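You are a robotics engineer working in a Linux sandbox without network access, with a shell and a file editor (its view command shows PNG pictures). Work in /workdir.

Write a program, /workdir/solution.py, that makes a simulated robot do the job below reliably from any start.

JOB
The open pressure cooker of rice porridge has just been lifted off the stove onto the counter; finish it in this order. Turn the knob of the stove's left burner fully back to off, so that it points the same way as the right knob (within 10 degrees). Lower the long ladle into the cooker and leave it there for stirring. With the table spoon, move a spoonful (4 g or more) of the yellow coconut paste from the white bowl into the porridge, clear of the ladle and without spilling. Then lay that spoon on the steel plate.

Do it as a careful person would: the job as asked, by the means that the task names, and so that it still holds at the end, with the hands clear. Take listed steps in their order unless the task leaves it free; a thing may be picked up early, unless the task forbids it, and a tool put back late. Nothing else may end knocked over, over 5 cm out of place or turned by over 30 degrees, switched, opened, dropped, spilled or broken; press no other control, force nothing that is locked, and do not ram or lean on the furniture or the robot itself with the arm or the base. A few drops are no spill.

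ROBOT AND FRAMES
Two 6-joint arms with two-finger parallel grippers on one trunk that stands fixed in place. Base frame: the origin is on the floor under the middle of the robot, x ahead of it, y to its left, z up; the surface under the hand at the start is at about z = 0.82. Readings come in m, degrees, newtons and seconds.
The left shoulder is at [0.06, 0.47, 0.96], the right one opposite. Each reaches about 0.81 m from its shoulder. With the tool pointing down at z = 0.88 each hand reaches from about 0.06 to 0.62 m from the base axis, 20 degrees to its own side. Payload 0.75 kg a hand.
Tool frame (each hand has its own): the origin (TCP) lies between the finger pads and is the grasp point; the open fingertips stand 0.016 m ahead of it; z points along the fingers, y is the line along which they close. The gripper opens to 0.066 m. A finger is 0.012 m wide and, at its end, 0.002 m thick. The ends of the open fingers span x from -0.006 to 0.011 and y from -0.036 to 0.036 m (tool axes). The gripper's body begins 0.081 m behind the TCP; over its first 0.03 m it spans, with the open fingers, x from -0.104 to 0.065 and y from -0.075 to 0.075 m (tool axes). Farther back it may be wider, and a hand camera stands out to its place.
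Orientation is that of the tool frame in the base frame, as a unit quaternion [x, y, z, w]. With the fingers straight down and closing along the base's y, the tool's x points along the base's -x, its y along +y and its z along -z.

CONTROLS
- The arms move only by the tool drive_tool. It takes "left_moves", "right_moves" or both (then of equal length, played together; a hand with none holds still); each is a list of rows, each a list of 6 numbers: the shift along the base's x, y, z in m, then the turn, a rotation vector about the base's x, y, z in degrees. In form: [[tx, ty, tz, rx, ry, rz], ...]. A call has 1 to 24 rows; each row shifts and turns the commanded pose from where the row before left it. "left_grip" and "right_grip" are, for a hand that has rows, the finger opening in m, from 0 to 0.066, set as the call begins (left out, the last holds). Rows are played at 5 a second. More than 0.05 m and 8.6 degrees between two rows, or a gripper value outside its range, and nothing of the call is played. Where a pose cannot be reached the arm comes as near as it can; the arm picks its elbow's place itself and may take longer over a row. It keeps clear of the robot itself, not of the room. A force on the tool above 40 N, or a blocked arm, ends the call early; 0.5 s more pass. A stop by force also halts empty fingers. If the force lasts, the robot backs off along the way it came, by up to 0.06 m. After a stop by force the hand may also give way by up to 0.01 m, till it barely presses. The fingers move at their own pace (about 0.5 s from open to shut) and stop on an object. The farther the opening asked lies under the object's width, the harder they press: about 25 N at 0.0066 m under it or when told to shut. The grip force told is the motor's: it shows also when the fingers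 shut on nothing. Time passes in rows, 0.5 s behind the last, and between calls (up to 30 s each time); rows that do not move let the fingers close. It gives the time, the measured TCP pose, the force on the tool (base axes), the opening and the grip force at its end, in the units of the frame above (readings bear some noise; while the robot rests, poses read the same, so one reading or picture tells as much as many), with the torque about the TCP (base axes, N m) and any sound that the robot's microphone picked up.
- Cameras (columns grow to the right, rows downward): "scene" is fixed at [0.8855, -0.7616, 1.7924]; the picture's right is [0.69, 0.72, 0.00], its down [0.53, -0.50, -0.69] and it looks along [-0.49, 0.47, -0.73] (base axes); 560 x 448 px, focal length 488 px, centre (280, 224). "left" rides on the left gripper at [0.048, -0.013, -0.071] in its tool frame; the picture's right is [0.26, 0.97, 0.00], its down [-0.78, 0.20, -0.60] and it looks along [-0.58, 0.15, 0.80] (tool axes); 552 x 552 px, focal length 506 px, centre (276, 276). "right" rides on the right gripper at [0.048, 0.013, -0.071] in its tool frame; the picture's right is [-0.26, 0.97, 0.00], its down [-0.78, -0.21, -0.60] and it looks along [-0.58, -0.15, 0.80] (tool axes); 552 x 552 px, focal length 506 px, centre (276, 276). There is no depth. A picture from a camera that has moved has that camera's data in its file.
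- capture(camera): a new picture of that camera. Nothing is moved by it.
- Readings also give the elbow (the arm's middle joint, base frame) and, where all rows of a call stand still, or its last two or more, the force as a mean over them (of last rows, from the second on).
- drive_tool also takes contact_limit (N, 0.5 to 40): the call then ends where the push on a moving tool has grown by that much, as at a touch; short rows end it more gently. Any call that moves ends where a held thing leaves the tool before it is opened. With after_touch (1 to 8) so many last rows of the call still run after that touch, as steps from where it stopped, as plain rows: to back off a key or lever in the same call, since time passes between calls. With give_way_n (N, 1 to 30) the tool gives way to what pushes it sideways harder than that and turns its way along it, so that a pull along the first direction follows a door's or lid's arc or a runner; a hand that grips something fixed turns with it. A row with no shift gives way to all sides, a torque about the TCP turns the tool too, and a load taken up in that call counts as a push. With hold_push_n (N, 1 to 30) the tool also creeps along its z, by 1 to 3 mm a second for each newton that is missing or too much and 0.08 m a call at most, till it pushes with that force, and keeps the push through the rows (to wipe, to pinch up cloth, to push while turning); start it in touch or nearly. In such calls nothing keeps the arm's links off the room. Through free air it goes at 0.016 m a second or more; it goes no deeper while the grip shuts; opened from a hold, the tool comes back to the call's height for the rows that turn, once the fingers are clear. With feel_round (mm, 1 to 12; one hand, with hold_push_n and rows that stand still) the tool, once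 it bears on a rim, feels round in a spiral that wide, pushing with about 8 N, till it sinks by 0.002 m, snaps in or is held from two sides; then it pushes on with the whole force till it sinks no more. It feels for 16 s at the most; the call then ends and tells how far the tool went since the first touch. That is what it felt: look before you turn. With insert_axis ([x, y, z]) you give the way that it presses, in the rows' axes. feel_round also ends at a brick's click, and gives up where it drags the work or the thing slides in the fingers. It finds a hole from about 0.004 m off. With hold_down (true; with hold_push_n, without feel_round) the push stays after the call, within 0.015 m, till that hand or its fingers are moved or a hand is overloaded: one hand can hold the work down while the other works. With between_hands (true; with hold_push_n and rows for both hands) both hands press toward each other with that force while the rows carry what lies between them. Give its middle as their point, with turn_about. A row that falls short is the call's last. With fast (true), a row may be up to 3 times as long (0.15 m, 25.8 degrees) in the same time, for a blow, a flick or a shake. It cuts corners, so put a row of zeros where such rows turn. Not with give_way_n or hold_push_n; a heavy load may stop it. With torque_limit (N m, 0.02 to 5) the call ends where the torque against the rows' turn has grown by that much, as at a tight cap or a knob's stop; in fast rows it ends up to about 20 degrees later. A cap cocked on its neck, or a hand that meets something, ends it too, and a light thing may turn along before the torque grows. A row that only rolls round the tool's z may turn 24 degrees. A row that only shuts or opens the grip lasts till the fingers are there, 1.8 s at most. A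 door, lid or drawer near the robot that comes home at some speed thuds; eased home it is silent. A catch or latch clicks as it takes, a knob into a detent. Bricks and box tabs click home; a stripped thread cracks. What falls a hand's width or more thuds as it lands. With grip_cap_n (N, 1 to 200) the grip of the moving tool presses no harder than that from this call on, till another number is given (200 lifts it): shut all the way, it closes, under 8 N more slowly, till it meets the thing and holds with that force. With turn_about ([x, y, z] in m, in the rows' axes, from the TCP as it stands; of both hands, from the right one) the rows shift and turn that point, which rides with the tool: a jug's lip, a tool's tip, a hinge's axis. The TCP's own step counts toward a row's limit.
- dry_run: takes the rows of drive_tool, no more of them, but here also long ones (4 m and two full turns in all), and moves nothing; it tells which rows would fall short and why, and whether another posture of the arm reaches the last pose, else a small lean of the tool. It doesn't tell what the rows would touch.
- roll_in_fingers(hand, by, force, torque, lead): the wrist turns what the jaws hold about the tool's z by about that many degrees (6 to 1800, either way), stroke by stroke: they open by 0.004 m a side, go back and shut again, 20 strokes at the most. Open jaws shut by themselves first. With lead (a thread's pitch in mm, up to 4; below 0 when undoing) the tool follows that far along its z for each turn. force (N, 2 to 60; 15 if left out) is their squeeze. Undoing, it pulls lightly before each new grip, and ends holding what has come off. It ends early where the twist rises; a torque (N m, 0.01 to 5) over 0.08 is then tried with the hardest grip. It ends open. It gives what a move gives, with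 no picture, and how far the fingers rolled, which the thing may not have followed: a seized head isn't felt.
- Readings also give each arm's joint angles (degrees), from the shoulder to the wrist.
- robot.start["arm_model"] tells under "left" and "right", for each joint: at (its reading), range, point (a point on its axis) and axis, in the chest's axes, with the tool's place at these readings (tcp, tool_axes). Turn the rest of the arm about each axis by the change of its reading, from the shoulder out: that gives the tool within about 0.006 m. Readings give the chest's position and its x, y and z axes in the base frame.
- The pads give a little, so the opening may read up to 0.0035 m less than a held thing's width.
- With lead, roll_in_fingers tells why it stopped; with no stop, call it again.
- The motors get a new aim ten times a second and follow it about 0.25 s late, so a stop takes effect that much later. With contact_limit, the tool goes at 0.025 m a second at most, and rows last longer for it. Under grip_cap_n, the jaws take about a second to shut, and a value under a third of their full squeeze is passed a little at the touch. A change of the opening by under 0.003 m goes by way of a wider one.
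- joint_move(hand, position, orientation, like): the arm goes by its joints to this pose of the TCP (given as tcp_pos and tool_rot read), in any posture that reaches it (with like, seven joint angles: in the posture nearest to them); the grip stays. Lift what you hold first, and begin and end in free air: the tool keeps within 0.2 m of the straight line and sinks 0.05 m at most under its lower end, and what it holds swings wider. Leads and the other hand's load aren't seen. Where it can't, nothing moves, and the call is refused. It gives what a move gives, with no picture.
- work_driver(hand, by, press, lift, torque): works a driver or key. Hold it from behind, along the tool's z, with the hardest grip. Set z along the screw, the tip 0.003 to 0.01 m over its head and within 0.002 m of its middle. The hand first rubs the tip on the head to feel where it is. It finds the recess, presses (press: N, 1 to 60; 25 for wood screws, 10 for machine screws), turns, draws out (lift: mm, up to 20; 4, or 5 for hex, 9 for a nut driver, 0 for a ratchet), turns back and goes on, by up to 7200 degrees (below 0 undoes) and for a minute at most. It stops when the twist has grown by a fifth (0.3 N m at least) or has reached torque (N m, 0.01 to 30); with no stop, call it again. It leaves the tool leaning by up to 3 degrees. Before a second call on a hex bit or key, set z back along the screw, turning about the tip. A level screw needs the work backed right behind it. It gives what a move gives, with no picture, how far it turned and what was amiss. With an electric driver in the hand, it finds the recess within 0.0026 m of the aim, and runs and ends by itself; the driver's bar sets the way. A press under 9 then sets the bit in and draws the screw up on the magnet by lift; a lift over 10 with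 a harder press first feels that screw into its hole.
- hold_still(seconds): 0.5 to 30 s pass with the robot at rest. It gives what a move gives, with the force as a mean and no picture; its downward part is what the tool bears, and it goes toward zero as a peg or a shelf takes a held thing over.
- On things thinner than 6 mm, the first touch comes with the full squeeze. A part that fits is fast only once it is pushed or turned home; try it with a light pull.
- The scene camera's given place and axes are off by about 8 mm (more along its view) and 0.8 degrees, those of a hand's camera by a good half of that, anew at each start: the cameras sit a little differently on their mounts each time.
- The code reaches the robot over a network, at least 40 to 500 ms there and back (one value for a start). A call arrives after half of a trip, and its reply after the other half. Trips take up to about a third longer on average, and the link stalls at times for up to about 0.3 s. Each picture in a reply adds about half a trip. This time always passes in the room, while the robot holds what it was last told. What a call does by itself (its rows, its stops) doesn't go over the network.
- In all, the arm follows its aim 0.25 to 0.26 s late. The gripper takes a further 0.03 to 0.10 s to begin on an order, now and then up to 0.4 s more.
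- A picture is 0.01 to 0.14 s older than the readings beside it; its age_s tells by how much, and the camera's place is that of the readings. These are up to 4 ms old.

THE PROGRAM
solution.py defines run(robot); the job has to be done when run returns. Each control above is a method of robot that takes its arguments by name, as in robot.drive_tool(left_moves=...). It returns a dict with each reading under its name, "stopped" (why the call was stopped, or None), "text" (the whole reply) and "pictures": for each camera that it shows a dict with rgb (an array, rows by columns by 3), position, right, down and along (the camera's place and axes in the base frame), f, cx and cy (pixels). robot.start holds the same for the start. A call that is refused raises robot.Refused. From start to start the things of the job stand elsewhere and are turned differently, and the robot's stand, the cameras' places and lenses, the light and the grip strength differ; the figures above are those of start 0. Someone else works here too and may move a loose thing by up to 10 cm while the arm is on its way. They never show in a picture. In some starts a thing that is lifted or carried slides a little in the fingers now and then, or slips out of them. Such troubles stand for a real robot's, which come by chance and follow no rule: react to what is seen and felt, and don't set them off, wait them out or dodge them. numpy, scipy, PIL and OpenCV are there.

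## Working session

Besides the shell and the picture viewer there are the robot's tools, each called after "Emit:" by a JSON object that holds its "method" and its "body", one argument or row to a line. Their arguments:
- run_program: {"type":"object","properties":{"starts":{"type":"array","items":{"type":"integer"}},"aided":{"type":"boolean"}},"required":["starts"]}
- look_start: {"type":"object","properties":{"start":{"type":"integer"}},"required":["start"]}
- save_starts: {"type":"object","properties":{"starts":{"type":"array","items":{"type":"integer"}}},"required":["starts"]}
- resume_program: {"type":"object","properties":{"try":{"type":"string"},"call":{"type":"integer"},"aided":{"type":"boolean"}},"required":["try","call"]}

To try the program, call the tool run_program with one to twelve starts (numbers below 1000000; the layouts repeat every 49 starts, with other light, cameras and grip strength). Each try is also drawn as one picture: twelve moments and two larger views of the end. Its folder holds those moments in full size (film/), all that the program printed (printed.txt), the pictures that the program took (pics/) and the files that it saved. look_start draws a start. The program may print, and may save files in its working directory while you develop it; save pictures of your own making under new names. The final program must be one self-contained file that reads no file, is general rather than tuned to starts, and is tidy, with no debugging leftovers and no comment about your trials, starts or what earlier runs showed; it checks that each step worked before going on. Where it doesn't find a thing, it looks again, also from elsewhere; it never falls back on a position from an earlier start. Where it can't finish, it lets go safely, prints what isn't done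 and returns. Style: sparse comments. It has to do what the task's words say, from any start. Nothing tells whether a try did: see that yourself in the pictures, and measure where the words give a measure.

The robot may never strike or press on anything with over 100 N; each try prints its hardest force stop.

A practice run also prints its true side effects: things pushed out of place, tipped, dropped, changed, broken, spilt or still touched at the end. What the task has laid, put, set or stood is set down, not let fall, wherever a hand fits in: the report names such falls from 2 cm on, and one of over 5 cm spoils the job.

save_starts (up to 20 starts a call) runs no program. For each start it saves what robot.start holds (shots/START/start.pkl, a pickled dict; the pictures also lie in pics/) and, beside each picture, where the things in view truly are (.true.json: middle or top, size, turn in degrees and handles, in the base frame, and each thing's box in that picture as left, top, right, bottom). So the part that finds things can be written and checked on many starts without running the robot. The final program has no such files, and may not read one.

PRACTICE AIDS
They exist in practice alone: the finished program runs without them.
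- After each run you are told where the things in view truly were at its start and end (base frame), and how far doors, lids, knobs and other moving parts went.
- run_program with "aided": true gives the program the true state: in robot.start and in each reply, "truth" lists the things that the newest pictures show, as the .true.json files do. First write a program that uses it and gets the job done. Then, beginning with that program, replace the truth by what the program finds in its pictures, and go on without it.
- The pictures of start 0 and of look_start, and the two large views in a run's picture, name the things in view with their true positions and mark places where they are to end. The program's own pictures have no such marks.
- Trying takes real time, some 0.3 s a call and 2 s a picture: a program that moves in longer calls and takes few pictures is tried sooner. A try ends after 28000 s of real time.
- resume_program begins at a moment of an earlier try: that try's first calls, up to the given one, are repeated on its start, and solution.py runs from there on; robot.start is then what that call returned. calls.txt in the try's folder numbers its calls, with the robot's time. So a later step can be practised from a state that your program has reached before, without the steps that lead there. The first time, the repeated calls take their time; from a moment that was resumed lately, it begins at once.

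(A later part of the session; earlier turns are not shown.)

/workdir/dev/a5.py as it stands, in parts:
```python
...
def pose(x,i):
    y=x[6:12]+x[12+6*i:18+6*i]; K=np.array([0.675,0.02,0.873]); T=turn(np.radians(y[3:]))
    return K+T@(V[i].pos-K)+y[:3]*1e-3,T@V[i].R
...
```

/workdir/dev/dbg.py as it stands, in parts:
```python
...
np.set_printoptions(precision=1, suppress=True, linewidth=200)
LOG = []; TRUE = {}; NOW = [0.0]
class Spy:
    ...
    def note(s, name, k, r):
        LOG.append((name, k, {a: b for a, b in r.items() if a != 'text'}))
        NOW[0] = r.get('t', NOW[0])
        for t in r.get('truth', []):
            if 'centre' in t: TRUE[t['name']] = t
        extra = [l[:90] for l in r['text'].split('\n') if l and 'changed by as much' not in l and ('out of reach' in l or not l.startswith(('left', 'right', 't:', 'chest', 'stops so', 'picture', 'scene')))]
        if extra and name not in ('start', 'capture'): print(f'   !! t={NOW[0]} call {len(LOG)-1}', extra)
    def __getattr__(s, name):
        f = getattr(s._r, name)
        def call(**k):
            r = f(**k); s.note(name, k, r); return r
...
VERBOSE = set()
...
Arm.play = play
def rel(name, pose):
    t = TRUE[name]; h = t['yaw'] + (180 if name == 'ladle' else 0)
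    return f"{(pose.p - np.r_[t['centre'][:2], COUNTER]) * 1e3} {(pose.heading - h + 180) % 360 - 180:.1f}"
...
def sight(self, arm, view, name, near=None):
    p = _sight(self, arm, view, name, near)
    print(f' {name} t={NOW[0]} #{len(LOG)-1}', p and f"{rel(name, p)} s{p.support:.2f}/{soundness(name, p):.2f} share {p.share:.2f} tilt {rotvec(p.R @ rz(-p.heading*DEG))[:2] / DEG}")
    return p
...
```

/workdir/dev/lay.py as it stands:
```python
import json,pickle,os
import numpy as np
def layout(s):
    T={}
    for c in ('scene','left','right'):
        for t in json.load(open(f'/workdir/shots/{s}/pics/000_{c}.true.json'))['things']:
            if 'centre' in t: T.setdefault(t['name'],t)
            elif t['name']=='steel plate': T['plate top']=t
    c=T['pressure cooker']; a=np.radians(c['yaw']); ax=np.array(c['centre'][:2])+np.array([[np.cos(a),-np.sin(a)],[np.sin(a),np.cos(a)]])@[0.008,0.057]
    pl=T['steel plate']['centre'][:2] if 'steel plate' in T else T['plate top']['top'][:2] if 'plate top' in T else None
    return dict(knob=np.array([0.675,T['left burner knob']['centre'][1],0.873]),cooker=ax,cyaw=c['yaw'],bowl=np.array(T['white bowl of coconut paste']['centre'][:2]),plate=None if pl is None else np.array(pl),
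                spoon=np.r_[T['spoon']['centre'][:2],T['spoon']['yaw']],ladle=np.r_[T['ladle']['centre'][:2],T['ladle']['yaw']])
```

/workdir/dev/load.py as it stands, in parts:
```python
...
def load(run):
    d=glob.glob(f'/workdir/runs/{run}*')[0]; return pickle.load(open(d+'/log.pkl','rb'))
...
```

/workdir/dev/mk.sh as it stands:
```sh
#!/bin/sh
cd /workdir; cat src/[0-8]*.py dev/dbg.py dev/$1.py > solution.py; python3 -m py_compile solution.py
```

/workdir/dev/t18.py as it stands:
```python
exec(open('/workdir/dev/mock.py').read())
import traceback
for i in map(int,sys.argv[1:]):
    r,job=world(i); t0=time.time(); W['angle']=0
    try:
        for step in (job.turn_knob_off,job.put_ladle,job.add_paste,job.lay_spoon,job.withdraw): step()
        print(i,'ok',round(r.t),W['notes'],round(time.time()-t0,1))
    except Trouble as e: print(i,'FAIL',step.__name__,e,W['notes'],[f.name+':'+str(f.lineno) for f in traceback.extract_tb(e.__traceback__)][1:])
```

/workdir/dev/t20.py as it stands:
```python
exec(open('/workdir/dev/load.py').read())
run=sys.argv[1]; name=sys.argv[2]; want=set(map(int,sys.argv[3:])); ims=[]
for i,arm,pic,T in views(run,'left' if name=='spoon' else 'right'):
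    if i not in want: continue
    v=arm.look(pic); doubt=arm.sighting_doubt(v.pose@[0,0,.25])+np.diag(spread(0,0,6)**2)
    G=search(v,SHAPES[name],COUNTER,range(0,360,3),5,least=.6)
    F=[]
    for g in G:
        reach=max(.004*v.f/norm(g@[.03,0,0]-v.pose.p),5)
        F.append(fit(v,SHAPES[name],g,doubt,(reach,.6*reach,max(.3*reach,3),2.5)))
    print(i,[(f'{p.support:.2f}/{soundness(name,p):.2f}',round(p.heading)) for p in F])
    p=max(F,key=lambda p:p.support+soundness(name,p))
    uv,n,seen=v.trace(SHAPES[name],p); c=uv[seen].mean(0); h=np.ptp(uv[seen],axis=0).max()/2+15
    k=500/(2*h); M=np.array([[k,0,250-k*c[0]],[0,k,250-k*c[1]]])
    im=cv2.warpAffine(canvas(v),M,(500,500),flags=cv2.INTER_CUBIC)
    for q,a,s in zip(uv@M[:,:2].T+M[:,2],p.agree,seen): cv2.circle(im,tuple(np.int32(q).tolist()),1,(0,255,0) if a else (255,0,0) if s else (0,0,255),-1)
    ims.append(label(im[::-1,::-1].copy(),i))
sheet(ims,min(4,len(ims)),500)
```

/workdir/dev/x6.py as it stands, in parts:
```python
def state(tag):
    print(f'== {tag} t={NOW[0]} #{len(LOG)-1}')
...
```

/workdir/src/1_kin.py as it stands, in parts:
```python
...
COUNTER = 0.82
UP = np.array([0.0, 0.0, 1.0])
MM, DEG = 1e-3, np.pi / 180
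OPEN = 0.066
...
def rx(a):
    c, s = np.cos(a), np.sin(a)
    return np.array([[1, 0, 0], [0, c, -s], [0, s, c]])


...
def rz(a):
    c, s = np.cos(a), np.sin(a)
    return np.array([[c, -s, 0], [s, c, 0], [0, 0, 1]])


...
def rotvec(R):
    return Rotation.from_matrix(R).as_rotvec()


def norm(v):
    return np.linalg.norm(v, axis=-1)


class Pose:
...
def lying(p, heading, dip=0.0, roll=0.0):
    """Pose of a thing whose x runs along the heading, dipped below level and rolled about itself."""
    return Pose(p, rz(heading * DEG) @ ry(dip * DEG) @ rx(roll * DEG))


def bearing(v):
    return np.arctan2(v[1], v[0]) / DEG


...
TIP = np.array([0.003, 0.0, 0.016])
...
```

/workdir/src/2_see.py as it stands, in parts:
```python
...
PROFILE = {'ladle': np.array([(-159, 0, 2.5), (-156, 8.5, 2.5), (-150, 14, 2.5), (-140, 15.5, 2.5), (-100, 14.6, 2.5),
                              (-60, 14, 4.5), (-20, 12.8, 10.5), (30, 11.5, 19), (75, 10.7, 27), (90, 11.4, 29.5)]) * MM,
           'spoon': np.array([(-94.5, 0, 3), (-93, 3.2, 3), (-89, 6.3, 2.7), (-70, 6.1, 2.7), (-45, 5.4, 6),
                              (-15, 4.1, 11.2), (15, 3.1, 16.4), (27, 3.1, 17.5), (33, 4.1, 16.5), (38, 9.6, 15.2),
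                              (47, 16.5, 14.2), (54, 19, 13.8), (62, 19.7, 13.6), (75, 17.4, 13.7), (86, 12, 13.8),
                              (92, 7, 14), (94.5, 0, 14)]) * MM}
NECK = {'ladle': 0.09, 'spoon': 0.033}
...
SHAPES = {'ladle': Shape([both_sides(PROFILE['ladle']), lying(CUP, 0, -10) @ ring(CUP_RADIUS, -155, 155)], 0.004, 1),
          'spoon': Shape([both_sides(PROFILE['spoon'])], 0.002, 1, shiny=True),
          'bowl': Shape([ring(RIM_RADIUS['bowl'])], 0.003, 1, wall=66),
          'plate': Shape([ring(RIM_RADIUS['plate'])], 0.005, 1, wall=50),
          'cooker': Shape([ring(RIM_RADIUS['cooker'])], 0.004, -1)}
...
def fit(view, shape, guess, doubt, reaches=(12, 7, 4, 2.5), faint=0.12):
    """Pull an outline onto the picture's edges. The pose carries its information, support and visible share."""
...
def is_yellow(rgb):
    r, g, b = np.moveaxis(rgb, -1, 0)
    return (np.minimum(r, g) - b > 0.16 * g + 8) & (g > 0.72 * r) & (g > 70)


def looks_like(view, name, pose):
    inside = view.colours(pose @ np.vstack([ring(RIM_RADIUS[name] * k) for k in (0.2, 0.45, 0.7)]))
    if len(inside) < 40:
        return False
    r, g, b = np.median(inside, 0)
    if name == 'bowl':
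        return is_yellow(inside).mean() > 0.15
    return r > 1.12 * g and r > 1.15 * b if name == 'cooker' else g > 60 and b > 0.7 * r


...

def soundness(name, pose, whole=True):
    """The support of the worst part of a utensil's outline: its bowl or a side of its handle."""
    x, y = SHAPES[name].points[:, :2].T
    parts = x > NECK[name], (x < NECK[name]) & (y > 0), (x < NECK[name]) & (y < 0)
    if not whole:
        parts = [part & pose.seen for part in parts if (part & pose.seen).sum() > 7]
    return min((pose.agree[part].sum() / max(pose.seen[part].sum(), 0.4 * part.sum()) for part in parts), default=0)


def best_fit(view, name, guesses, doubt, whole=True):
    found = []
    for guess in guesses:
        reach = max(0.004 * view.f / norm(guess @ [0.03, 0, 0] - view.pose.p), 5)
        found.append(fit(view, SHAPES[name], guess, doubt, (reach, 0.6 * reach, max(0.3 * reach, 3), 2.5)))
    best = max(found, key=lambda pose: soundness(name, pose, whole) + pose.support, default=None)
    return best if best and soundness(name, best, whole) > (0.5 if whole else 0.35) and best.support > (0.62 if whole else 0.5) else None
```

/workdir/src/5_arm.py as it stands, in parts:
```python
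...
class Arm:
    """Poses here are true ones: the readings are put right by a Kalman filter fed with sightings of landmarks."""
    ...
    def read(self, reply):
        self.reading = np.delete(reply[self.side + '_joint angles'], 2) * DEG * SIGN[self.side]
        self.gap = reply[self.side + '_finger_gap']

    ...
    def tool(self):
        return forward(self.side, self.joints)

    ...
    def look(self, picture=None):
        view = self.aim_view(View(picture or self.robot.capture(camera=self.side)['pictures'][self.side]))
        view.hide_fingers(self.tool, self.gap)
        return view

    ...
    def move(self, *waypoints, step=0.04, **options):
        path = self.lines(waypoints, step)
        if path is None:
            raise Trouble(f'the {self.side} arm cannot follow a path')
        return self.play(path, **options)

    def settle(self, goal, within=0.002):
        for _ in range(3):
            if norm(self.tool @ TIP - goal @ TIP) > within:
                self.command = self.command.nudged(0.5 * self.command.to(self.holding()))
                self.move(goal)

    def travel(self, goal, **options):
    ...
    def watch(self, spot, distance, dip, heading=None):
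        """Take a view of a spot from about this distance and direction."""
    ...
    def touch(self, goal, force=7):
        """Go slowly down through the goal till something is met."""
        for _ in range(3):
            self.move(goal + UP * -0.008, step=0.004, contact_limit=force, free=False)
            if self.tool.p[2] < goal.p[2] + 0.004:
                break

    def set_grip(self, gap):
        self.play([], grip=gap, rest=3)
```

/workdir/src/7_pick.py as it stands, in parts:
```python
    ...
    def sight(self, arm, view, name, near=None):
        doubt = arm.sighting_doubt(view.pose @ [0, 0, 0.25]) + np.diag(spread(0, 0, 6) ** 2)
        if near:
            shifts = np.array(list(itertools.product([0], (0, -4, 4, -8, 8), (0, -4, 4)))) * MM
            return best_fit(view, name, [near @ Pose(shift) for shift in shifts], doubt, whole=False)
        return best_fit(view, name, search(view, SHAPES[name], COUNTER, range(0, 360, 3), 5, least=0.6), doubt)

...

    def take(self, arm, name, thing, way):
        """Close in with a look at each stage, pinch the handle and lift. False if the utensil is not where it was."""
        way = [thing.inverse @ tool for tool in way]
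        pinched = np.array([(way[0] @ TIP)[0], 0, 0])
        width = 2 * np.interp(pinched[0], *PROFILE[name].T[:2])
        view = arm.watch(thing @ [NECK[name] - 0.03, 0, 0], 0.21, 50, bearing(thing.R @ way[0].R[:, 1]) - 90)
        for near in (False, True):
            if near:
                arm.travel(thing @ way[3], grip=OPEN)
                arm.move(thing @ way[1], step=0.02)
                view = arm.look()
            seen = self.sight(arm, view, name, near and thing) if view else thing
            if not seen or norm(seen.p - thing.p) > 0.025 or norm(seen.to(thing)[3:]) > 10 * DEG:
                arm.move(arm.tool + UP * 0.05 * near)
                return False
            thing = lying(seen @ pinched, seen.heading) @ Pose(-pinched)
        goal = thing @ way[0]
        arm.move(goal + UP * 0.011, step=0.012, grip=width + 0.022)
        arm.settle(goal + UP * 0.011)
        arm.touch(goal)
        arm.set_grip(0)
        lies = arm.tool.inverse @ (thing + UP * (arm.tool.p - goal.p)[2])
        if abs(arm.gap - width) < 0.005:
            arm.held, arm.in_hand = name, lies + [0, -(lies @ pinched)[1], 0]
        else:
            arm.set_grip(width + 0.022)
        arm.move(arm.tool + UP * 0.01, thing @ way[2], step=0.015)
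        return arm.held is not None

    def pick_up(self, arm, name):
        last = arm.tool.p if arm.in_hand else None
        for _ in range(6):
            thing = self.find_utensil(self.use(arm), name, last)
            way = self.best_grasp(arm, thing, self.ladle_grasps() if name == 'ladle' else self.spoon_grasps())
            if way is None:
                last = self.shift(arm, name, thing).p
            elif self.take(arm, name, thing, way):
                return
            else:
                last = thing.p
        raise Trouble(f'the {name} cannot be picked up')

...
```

View /workdir/dev/m0.png

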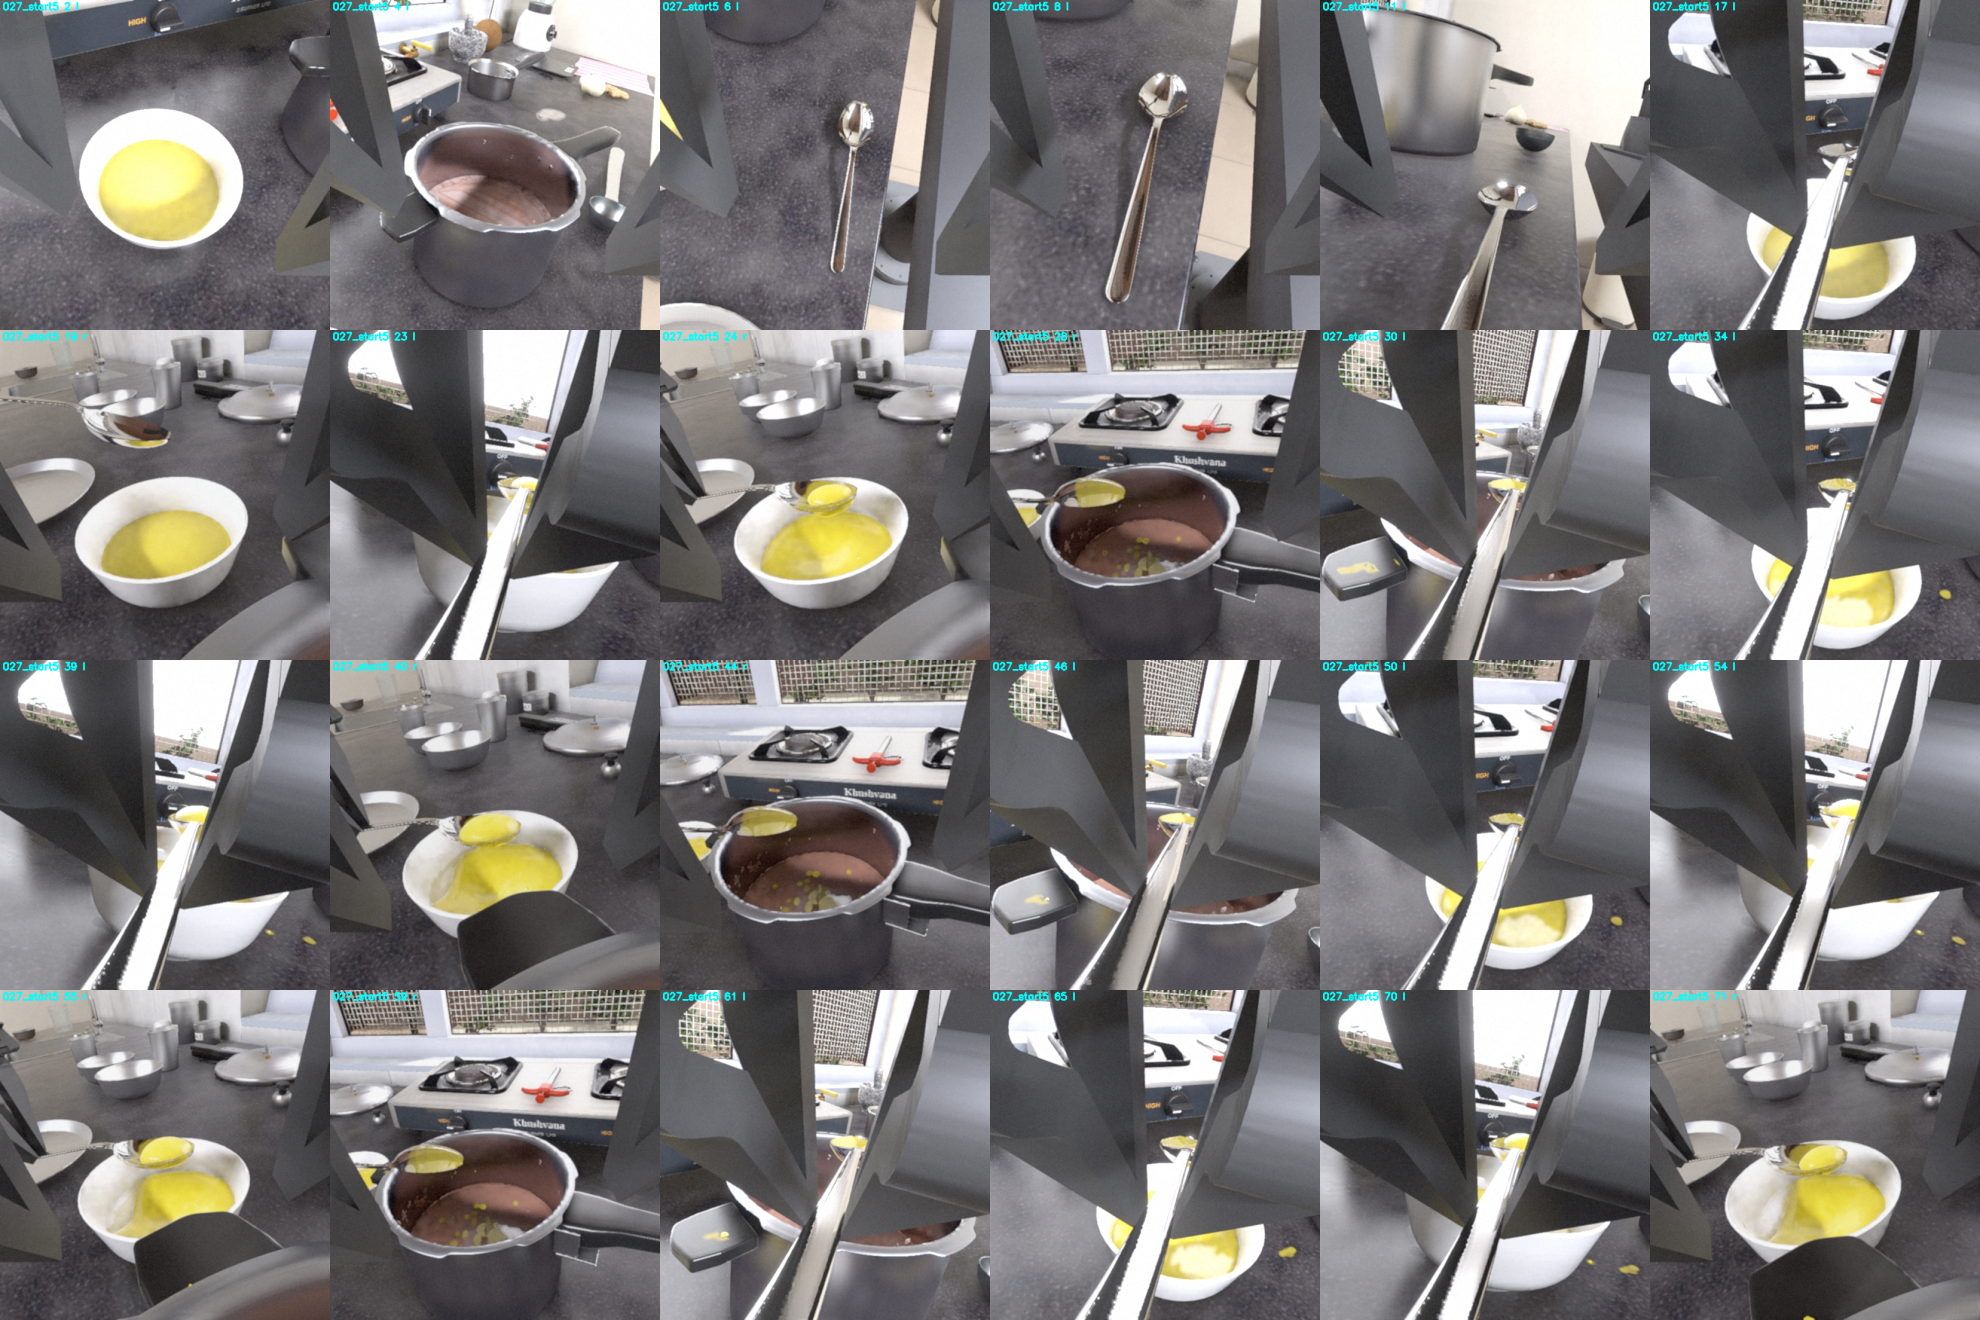

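```bash
cd /workdir; python3 - <<'E'
p='src/2_see.py'; s=open(p).read()
s=s.replace("""    r, g, b = np.median(inside, 0)
    if name == 'bowl':
        return is_yellow(inside).mean() > 0.15
    return r > 1.12 * g and r > 1.15 * b if name == 'cooker' else g > 60 and b > 0.7 * r
""","""    r, g, b = inside.T
    if name == 'plate':
        return ((g > 60) & (b > 0.7 * r)).mean() > 0.5
    return (is_yellow(inside) if name == 'bowl' else (r > 1.12 * g + 2) & (r > 1.12 * b + 2)).mean() > 0.12
""")
s=s.replace("\n\n\n\n\ndef soundness","\n\n\ndef soundness")
old=s[s.index("def best_fit("):]
new='''def best_fit(view, name, guesses, doubt, whole=True):
    """The soundest fit from these guesses. The spoon may lie rolled to one side."""
    found = []
    for guess in guesses:
        reach = max(0.004 * view.f / norm(guess @ [0.03, 0, 0] - view.pose.p), 5)
        rolling = np.r_[0, 0, 0, guess.R[:, 0]] * (6 if name == 'spoon' else 2) * DEG
        for roll in (0, -14, 14) if name == 'spoon' and whole else (0,):
            found.append(fit(view, SHAPES[name], guess @ lying((0, 0, 0), 0, 0, roll), doubt + np.outer(rolling, rolling),
                             (reach, 0.6 * reach, max(0.3 * reach, 3), 2.5)))
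    best = max(found, key=lambda pose: soundness(name, pose, whole) + pose.support, default=None)
    least = (0.45, 0.62) if whole else (0.35, 0.5)
    return best if best and soundness(name, best, whole) > least[0] and best.support > least[1] else None
'''
s=s.replace(old,new); open(p,'w').write(s)
p='dev/t20.py'; s=open(p).read()
a=s.index("    F=[]"); b=s.index("    uv,n,seen")
s=s[:a]+"""    p=best_fit(v,name,G,doubt)
    if not p: print(i,None); continue
    t=T[name]; print(i,f'{p.support:.2f}/{soundness(name,p):.2f}',round(p.heading),t['yaw'],'roll',np.degrees(np.arcsin(p.R[2,1])).round(1),t['tilt'],(p.p-np.r_[t['centre'][:2],COUNTER])*1e3)
"""+s[b:]
open(p,'w').write(s)
E
cd dev; python3 t20.py 028_start5 spoon 45 47 53 55 57 59 62 64 80
```

```text
45 0.91/0.77 -89 -86.0 roll -4.4 0 [-10.64   1.32   6.92]
47 0.87/0.69 -90 -86.0 roll -2.1 0 [-6.25  0.05  4.02]
53 0.84/0.61 -77 -73.0 roll 8.3 17 [-13.21  -4.99   0.85]
55 0.88/0.72 -77 -73.0 roll 10.4 17 [-12.8   -2.21   2.79]
57 0.81/0.67 -78 -73.0 roll 5.8 17 [-1.43 -5.66 -4.33]
59 0.84/0.60 -77 -73.0 roll 12.5 17 [-3.13 -1.82  1.68]
62 0.86/0.65 -78 -73.0 roll 8.2 17 [-10.09  -2.06  -0.05]
64 0.82/0.55 -77 -73.0 roll 12.9 17 [-2.55 -0.75  1.78]
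80 0.81/0.56 -78 -73.0 roll 10.0 17 [-4.15 -1.88  1.01]
```

```bash
cd /workdir; python3 - <<'E'
p='src/7_pick.py'; s=open(p).read()
old=s[s.index("    def take(self"):s.index("    def pick_up(")]
new='''    def take(self, arm, name, thing, way):
        """Close in with a look at each stage, pinch the handle and lift. False if the utensil is not where it was."""
        way = [thing.inverse @ tool for tool in way]
        x = (way[0] @ TIP)[0]
        half, height = (np.interp(x, PROFILE[name][:, 0], column) for column in PROFILE[name].T[1:])
        pinched, rolled = np.array([x, 0, height]), Pose()
        view = arm.watch(thing @ [NECK[name] - 0.03, 0, 0], 0.21, 50, bearing(thing.R @ way[0].R[:, 1]) - 90)
        for near in (False, True):
            if near:
                arm.travel(thing @ way[3], grip=OPEN)
                arm.move(thing @ way[1], step=0.02)
                view = arm.look()
            seen = self.sight(arm, view, name, near and thing @ rolled) if view else thing
            if not seen or norm(seen.p - thing.p) > 0.025 or abs(rotvec(seen.R @ thing.R.T)[2]) > 10 * DEG:
                arm.move(arm.tool + UP * 0.05 * near)
                return False
            thing = lying(seen @ pinched, seen.heading) @ Pose(-pinched)
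            if not near:
                rolled = Pose(pinched, rx(np.arcsin(seen.R[2, 1]))) @ Pose(-pinched)
        goal = thing @ way[0]
        arm.move(goal + UP * 0.011, step=0.012, grip=2 * half + 0.022)
        arm.settle(goal + UP * 0.011)
        arm.touch(goal)
        arm.set_grip(0)
        lies = arm.tool.inverse @ (thing + UP * (arm.tool.p - goal.p)[2]) @ rolled
        if abs(arm.gap - 2 * half) < 0.005:
            arm.held, arm.in_hand = name, lies + [0, -(lies @ pinched)[1], 0]
        else:
            arm.set_grip(2 * half + 0.022)
        arm.move(arm.tool + UP * 0.01, thing @ way[2], step=0.015)
        return arm.held is not None

'''
s=s.replace(old,new); open(p,'w').write(s)
p='dev/dbg.py'; s=open(p).read()
s=s.replace("def rel(name, pose):","""MIDDLE = {'spoon': np.array([0, 0, 0.009]), 'ladle': np.array([0, 0, 0.005])}
DRIFT = {}
_play2 = Arm.play
def play2(self, path, *a, **k):
    try: return _play2(self, path, *a, **k)
    finally:
        n = self.held
        if n and any(t['name'] == n for t in LOG[-1][2].get('truth', [])):
            e = self.tool @ self.in_hand; t = TRUE[n]
            d = np.r_[(e.inverse @ t['centre'] - MIDDLE[n]) * 1e3, t['tilt'] - np.degrees(np.arccos(e.R[2, 2])), self.gap * 1e4]
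            LOG[-1][2]['in_hand'] = (self.in_hand.p, self.in_hand.R); LOG[-1][2]['state'] = self.state.copy()
            if n not in DRIFT or np.abs(d - DRIFT[n]).max() > 4:
                print(f' hold {n} #{len(LOG)-1}', d.round().astype(int)); DRIFT[n] = d
Arm.play = play2
def rel(name, pose):""")
s=s.replace("""    print(f' {name} t={NOW[0]} #{len(LOG)-1}', p and f"{rel(name, p)} s{p.support:.2f}/{soundness(name, p):.2f} share {p.share:.2f} tilt {rotvec(p.R @ rz(-p.heading*DEG))[:2] / DEG}")""",
"""    if 'sight' in VERBOSE or not p: print(f' {name} #{len(LOG)-1}', p and f"{rel(name, p)} s{p.support:.2f}/{soundness(name, p):.2f}")""")
s=s.replace("""            if 'centre' in t: TRUE[t['name']] = t
""","""            if 'centre' in t:
                n = t['name']; TRUE[n] = t
                if n in ('pressure cooker', 'steel plate', 'white bowl of coconut paste'):
                    if n in WAS and norm(np.subtract(t['centre'], WAS[n])) > 0.006: print(f' MOVED {n} #{len(LOG)-1}', np.subtract(t['centre'], WAS.pop(n)) * 1e3)
                    WAS.setdefault(n, t['centre'])
""").replace("LOG = []; TRUE = {};","LOG = []; WAS = {}; TRUE = {};")
open(p,'w').write(s)
E
cd dev; python3 t18.py 5 2; ./mk.sh x6
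```

```text
5 ok 111 ['rel ladle', 'rel spoon'] 1.1
2 ok 134 ['rel ladle', 'rel spoon', 'rel spoon'] 2.0
```

Emit:
{"method": "run_program", "body": {
  "starts": [5,6,7,9],
  "aided": true
}}

```text
start 5: the program ran to its end; ended at 270 s after 171 calls; force stops 1, the hardest at 40 N; side effects: ladle was let fall 2 cm into its place; spoon was let fall 4 cm into its place; picture: runs/029_start5/film.png
truly, at the start (base frame, m): left burner knob middle [0.666, 0.02, 0.873], turned to 90.0 degrees (shut 0.0, open 180.0); ladle middle [0.298, -0.397, 0.825], turned -89.0 degrees; pressure cooker middle [0.432, -0.177, 0.89], turned 0.0 degrees; spoon middle [0.269, 0.115, 0.829], turned -86.0 degrees; white bowl of coconut paste middle [0.47, 0.13, 0.85], turned -90.0 degrees; steel plate top [0.357, 0.365, 0.821], turned 96.0 degrees; steel plate middle [0.357, 0.365, 0.83], turned 96.0 degrees
truly, at the end (base frame, m): left burner knob middle [0.666, 0.02, 0.873], turned to -0.0 degrees (shut 0.0, open 180.0); ladle middle [0.398, -0.16, 0.928], turned -132.0 degrees; pressure cooker middle [0.432, -0.177, 0.89], turned 0.0 degrees; spoon middle [0.361, 0.175, 0.834], turned -50.0 degrees; white bowl of coconut paste middle [0.47, 0.13, 0.85], turned -90.0 degrees; steel plate top [0.357, 0.365, 0.821], turned 96.0 degrees; steel plate middle [0.357, 0.365, 0.83], turned 96.0 degrees; steel bowl middle [0.585, 0.51, 0.845], turned -90.0 degrees; pressure weight middle [0.735, 0.265, 0.837], turned -90.0 degrees
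truly, parts that move: left burner knob turns from 0 (shut) to 180 (open) degrees: 90 at the start, -0 to 90 on the way, -0 at the end; lighter button slides from 0 (shut) to 14 (open) mm: -0 at the start, -0 to -0 on the way, -0 at the end; right burner knob turns from 0 (shut) to 180 (open) degrees: 0 at the start, 0 to 0 on the way, 0 at the end
   !! t=10.2 call 5 ['heard: click', 'stopped in row 20 (left hand): the force on the tool passed its limit at 40 N (the reading']
== knob t=13.9 #9
 hold ladle #25 [ -6   1  -3   9 239]
 hold ladle #27 [ -2  -5  -4  -9 239]
== put_ladle t=55.6 #39
 spoon #50 None
Trying again: the spoon has slipped from the fingers.
Trying again: the spoon has slipped from the fingers.
 spoon #83 None
 spoon #85 None
 spoon #87 None
 spoon #89 None
 spoon #91 None
 spoon #95 None
 spoon #98 None
 spoon #100 None
 spoon #102 None
 spoon #104 None
 spoon #106 None
 spoon #110 None
 spoon #113 None
 spoon #115 None
 spoon #117 None
 spoon #119 None
 spoon #121 None
 spoon #125 None
 spoon #128 None
 spoon #130 None
 spoon #132 None
 spoon #134 None
 spoon #136 None
 spoon #140 None
 spoon #143 None
 spoon #145 None
 spoon #147 None
 spoon #149 None
 spoon #151 None
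 spoon #155 None
 spoon #158 None
 spoon #160 None
 spoon #162 None
 spoon #164 None
 spoon #166 None
 spoon #170 None
TROUBLE the spoon cannot be picked up ['persist', 'add_paste', 'pick_up']

start 6: the program ran to its end; ended at 154 s after 91 calls; force stops 0; side effects: ladle was let fall 2 cm into its place; picture: runs/029_start6/film.png
truly, at the start (base frame, m): left burner knob middle [0.666, 0.02, 0.873], turned to 90.0 degrees (shut 0.0, open 180.0); ladle middle [0.298, -0.397, 0.825], turned -89.0 degrees; pressure cooker middle [0.432, -0.177, 0.89], turned 0.0 degrees; spoon middle [0.253, 0.091, 0.829], turned -83.0 degrees; white bowl of coconut paste middle [0.451, 0.116, 0.85], turned 11.0 degrees; steel plate top [0.329, 0.343, 0.821], turned 6.0 degrees; steel plate middle [0.329, 0.343, 0.83], turned 6.0 degrees
truly, at the end (base frame, m): left burner knob middle [0.666, 0.02, 0.873], turned to -0.0 degrees (shut 0.0, open 180.0); ladle middle [0.403, -0.159, 0.926], turned -131.0 degrees; pressure cooker middle [0.432, -0.177, 0.89], turned 0.0 degrees; spoon middle [0.326, 0.348, 0.839], turned -70.0 degrees; white bowl of coconut paste middle [0.452, 0.115, 0.85], turned 11.0 degrees; steel plate top [0.329, 0.343, 0.821], turned 6.0 degrees; steel plate middle [0.329, 0.343, 0.83], turned 6.0 degrees; steel bowl middle [0.585, 0.51, 0.845], turned -90.0 degrees
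truly, parts that move: left burner knob turns from 0 (shut) to 180 (open) degrees: 90 at the start, -0 to 90 on the way, -0 at the end; lighter button slides from 0 (shut) to 14 (open) mm: -0 at the start, -0 to -0 on the way, -0 at the end; right burner knob turns from 0 (shut) to 180 (open) degrees: 0 at the start, 0 to 0 on the way, 0 at the end; right pot cupboard door turns from 0 (shut) to 108 (open) degrees: 0 at the start, 0 to 0 on the way, 0 at the end
   !! t=11.5 call 5 ['heard: click']
== knob t=14.6 #8
 ladle #17 None
 hold ladle #29 [ -4   0  -2   8 235]
 hold ladle #31 [  1  -4  -2 -10 231]
== put_ladle t=69.7 #43
 hold spoon #61 [ 2 -5  0  0 97]
 hold spoon #77 [ 0  5 10  3 97]
 hold spoon #79 [ 0 -8  1  1 97]
== add_paste t=135.8 #80
 hold spoon #81 [-1 -3  1  1 97]
== lay_spoon t=150.2 #89

start 7: the program ran to its end; ended at 146 s after 86 calls; force stops 0; side effects: none; picture: runs/029_start7/film.png
truly, at the start (base frame, m): left burner knob middle [0.666, 0.07, 0.873], turned to 90.0 degrees (shut 0.0, open 180.0); ladle middle [0.298, -0.347, 0.825], turned -89.0 degrees; pressure cooker middle [0.432, -0.127, 0.89], turned 0.0 degrees; spoon middle [0.294, 0.171, 0.829], turned -138.0 degrees; white bowl of coconut paste middle [0.477, 0.163, 0.85], turned 89.0 degrees; steel plate top [0.339, 0.447, 0.821], turned 145.0 degrees; steel plate middle [0.339, 0.447, 0.83], turned 145.0 degrees
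truly, at the end (base frame, m): left burner knob middle [0.666, 0.07, 0.873], turned to -0.0 degrees (shut 0.0, open 180.0); ladle middle [0.404, -0.118, 0.93], turned -127.0 degrees; pressure cooker middle [0.432, -0.127, 0.89], turned 0.0 degrees; spoon middle [0.34, 0.448, 0.836], turned -70.0 degrees; white bowl of coconut paste middle [0.482, 0.159, 0.85], turned 88.0 degrees; steel plate top [0.338, 0.448, 0.821], turned 145.0 degrees; steel plate middle [0.338, 0.448, 0.83], turned 145.0 degrees; steel bowl middle [0.585, 0.56, 0.845], turned -90.0 degrees
truly, parts that move: left burner knob turns from 0 (shut) to 180 (open) degrees: 90 at the start, -0 to 90 on the way, -0 at the end; lighter button slides from 0 (shut) to 14 (open) mm: -0 at the start, -0 to -0 on the way, -0 at the end; right burner knob turns from 0 (shut) to 180 (open) degrees: 0 at the start, 0 to 0 on the way, 0 at the end
   !! t=11.5 call 5 ['heard: click']
== knob t=14.7 #8
 hold ladle #24 [ -2  -8   4   8 240]
 hold ladle #26 [ -3 -14   0  -5 240]
 hold ladle #32 [ -7 -14   1  -5 243]
== put_ladle t=62.1 #39
 hold spoon #56 [ 2  5 -1 -1 97]
 hold spoon #58 [ 6 -1  2  0 97]
 MOVED white bowl of coconut paste #62 [ 5. -4.  0.]
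 hold spoon #72 [ 6  5  1  2 97]
 hold spoon #74 [ 6  0  1  2 97]
== add_paste t=127.5 #75
== lay_spoon t=142.4 #84

start 9: the program ran to its end; ended at 146 s after 85 calls; force stops 0; side effects: none; picture: runs/029_start9/film.png
truly, at the start (base frame, m): left burner knob middle [0.666, 0.07, 0.873], turned to 90.0 degrees (shut 0.0, open 180.0); ladle middle [0.298, -0.347, 0.825], turned -89.0 degrees; pressure cooker middle [0.432, -0.127, 0.89], turned 0.0 degrees; spoon middle [0.32, 0.16, 0.829], turned -60.0 degrees; white bowl of coconut paste middle [0.492, 0.221, 0.85], turned 90.0 degrees; steel plate top [0.318, 0.469, 0.821], turned -9.0 degrees; steel plate middle [0.318, 0.469, 0.83], turned -9.0 degrees
truly, at the end (base frame, m): left burner knob middle [0.666, 0.07, 0.873], turned to -0.0 degrees (shut 0.0, open 180.0); ladle middle [0.396, -0.117, 0.933], turned -133.0 degrees; pressure cooker middle [0.432, -0.127, 0.89], turned 0.0 degrees; spoon middle [0.318, 0.463, 0.834], turned -69.0 degrees; white bowl of coconut paste middle [0.505, 0.208, 0.85], turned 90.0 degrees; steel plate top [0.318, 0.468, 0.821], turned -8.0 degrees; steel plate middle [0.318, 0.468, 0.83], turned -8.0 degrees; steel bowl middle [0.585, 0.56, 0.845], turned -90.0 degrees
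truly, parts that move: left burner knob turns from 0 (shut) to 180 (open) degrees: 90 at the start, -0 to 90 on the way, -0 at the end; lighter button slides from 0 (shut) to 14 (open) mm: -0 at the start, -0 to -0 on the way, -0 at the end; right burner knob turns from 0 (shut) to 180 (open) degrees: 0 at the start, 0 to 0 on the way, 0 at the end
   !! t=11.2 call 5 ['heard: click']
== knob t=14.3 #8
 hold ladle #26 [ -4  -5  -8   5 242]
 hold ladle #28 [  5  -7  -6  -7 242]
 hold ladle #32 [  6  -7  -2  -6 244]
== put_ladle t=62.2 #40
 hold spoon #55 [  7   6   0  -1 104]
 MOVED white bowl of coconut paste #60 [ 13. -13.   0.]
 hold spoon #61 [  6   7   4  -1 104]
 hold spoon #71 [ 10  -1  -6   3 104]
 hold spoon #73 [  7   8   2   0 102]
== add_paste t=125.9 #74
 hold spoon #75 [  2   1  -5   3 102]
 hold spoon #79 [  1  -1   3  -1 102]
== lay_spoon t=141.5 #83
```

```bash
cd /workdir/dev; python3 - <<'E'
exec(open('/workdir/dev/load.py').read())
L=load('029_start5'); last=None
for i,(n,k,r) in enumerate(L[:86]):
    s=[(t['centre'],t['yaw'],t['tilt']) for t in r.get('truth',[]) if t['name']=='spoon']
    if i>48: print(i,n[:5],r.get('left_finger_gap'),k.get('left_grip'),r.get('left_tcp_pos'),s if s!=last else ''); last=s
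for run in ('029_start5','029_start6','029_start7','029_start9'):
    L=load(run); print(run)
    j=[i for i,(n,k,r) in enumerate(L) if 0.04<k.get('right_grip',0)<0.05][-1]
    for i in range(j-3,j+3):
        n,k,r=L[i]; print(i,r.get('right_finger_gap'),r.get('right_tcp_pos'),r.get('right_force'),str(r.get('stopped'))[:20],[(t['centre'],t['yaw'],t['tilt'],t['foot_top_z']) for t in r.get('truth',[]) if t['name']=='ladle'])
E
```

```text
49 drive 0.0661 None [0.2643, 0.1639, 0.8667] [([0.321, 0.096, 0.829], -79.0, 19)]
50 captu None None None [([0.339, 0.092, 0.829], -82.0, 17)]
51 drive 0.0661 None [0.2672, 0.1611, 0.9173] 
52 drive 0.0661 0.066 [0.2631, 0.2133, 1.0421] 
53 captu None None None 
54 drive 0.0661 0.066 [0.3176, 0.1786, 0.9125] 
55 captu None None None 
56 drive 0.0661 0.066 [0.3304, 0.1407, 0.9277] 
57 drive 0.0661 None [0.3307, 0.1411, 0.8668] 
58 captu None None None 
59 drive 0.0319 0.03234915880587705 [0.3322, 0.142, 0.8498] 
60 drive 0.0323 None [0.3342, 0.1426, 0.8372] 
61 drive 0.0095 0 [0.3342, 0.1424, 0.8373] [([0.34, 0.092, 0.829], -81.0, 19)]
62 drive 0.0015 None [0.3326, 0.1436, 0.8897] [([0.342, 0.094, 0.883], -73.0, 92)]
63 drive 0.0657 0.066 [0.2156, 0.4091, 0.9979] [([0.371, 0.119, 0.829], -60.0, 17)]
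64 captu None None None 
65 drive 0.0657 0.066 [0.3553, 0.2234, 1.0386] 
66 captu None None None 
67 drive 0.0657 0.066 [0.3528, 0.3202, 1.0433] 
68 captu None None None 
69 drive 0.0657 0.066 [0.3268, 0.1904, 0.9123] 
70 captu None None None 
71 drive 0.0657 0.066 [0.3154, 0.2144, 0.9055] 
72 drive 0.0657 None [0.3381, 0.1754, 0.8588] 
73 captu None None None 
74 drive 0.0327 0.03234915880587705 [0.3421, 0.1712, 0.8503] 
75 drive 0.0331 None [0.3433, 0.1705, 0.8371] 
76 drive 0.0099 0 [0.3437, 0.172, 0.8372] [([0.371, 0.119, 0.829], -59.0, 18)]
77 drive 0.0015 None [0.3228, 0.2045, 0.8765] [([0.354, 0.155, 0.872], -50.0, 91)]
78 drive 0.0657 0.066 [0.219, 0.4106, 0.9984] [([0.361, 0.175, 0.834], -50.0, 82)]
79 captu None None None 
80 drive 0.0657 0.066 [0.3511, 0.2207, 1.0415] 
81 captu None None None 
82 drive 0.0657 0.066 [0.3472, 0.319, 1.041] 
83 captu None None None 
84 drive 0.0657 0.066 [0.2897, 0.2092, 1.0409] 
85 captu None None None 
029_start5
32 0.0243 [0.4081, -0.1528, 0.9536] [-11.9, -10.5, -5.9] stopped in row 3 (ri [([0.396, -0.167, 0.954], -132.0, 40, [0.833, 1.076])]
33 0.0243 [0.4083, -0.1528, 0.9522] [5.3, 4.7, 0.7] stopped in row 1 (ri [([0.396, -0.167, 0.953], -132.0, 40, [0.831, 1.075])]
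34 0.0243 [0.4072, -0.1534, 0.9518] [-11.8, -10.1, -6.4] stopped in row 1 (ri [([0.395, -0.168, 0.952], -131.0, 40, [0.83, 1.075])]
35 0.0464 [0.4073, -0.1538, 0.9516] [6.7, 5.8, 1.6] None [([0.398, -0.16, 0.928], -132.0, 37, [0.812, 1.045])]
36 0.0464 [0.4123, -0.1474, 1.0156] [-19.1, -17.3, -9.7] None [([0.398, -0.16, 0.928], -132.0, 37, [0.812, 1.045])]
37 0.0661 [0.3057, -0.4258, 1.1169] [9.0, 1.8, 8.4] None [([0.398, -0.16, 0.928], -132.0, 37, [0.812, 1.045])]
029_start6
36 0.0231 [0.4095, -0.1507, 0.9521] [-9.9, -10.5, -6.0] stopped in row 2 (ri [([0.398, -0.167, 0.953], -130.0, 39, [0.832, 1.073])]
37 0.0231 [0.4085, -0.1514, 0.9513] [-5.0, -4.6, -3.4] stopped in row 1 (ri [([0.397, -0.167, 0.952], -130.0, 40, [0.831, 1.074])]
38 0.0231 [0.4081, -0.1512, 0.9513] [-1.4, -1.5, -1.3] stopped in row 1 (ri [([0.397, -0.167, 0.952], -130.0, 40, [0.83, 1.074])]
39 0.0451 [0.4081, -0.1511, 0.9514] [-2.1, -2.7, -1.2] None [([0.403, -0.159, 0.926], -131.0, 36, [0.812, 1.041])]
40 0.0451 [0.4132, -0.1457, 1.0172] [-20.0, -19.7, -9.8] None [([0.403, -0.159, 0.926], -131.0, 36, [0.812, 1.041])]
41 0.066 [0.3051, -0.4218, 1.1191] [9.8, 2.9, 9.0] None [([0.403, -0.159, 0.926], -131.0, 36, [0.812, 1.041])]
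029_start7
32 0.0243 [0.4143, -0.0936, 0.9595] [10.7, 11.3, 5.4] stopped in row 1 (ri [([0.405, -0.115, 0.962], -128.0, 44, [0.833, 1.091])]
33 0.0243 [0.4122, -0.095, 0.9454] [-10.6, -12.7, -6.9] stopped in row 3 (ri [([0.403, -0.116, 0.948], -128.0, 45, [0.817, 1.079])]
34 0.0243 [0.412, -0.096, 0.947] [-6.3, -8.5, -3.9] stopped in row 1 (ri [([0.403, -0.117, 0.95], -128.0, 45, [0.819, 1.081])]
35 0.0464 [0.4119, -0.096, 0.9498] [-18.0, -20.2, -6.6] None [([0.404, -0.118, 0.93], -127.0, 38, [0.812, 1.048])]
36 0.0464 [0.4145, -0.0914, 1.013] [-20.7, -22.6, -10.0] None [([0.404, -0.118, 0.93], -127.0, 38, [0.812, 1.048])]
37 0.0659 [0.3047, -0.4253, 1.1261] [9.6, 2.6, 9.7] None [([0.404, -0.118, 0.93], -127.0, 38, [0.812, 1.048])]
029_start9
33 0.0244 [0.4058, -0.0948, 0.9504] [-5.9, -4.6, -4.9] stopped in row 2 (ri [([0.396, -0.117, 0.948], -132.0, 42, [0.822, 1.073])]
34 0.0244 [0.4059, -0.0947, 0.9503] [8.8, 9.3, 3.6] stopped in row 1 (ri [([0.396, -0.117, 0.947], -132.0, 42, [0.822, 1.073])]
35 0.0244 [0.4057, -0.0948, 0.9464] [-4.6, -3.8, -4.0] stopped in row 1 (ri [([0.396, -0.117, 0.944], -132.0, 42, [0.818, 1.07])]
36 0.0464 [0.4058, -0.0949, 0.9484] [-5.9, -6.5, -3.6] None [([0.396, -0.117, 0.933], -133.0, 40, [0.812, 1.054])]
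37 0.0464 [0.4092, -0.092, 1.0187] [-19.1, -19.6, -10.1] None [([0.396, -0.117, 0.933], -133.0, 40, [0.812, 1.054])]
38 0.066 [0.3114, -0.4193, 1.1167] [10.3, 2.5, 7.9] None [([0.396, -0.117, 0.933], -133.0, 40, [0.812, 1.054])]
```

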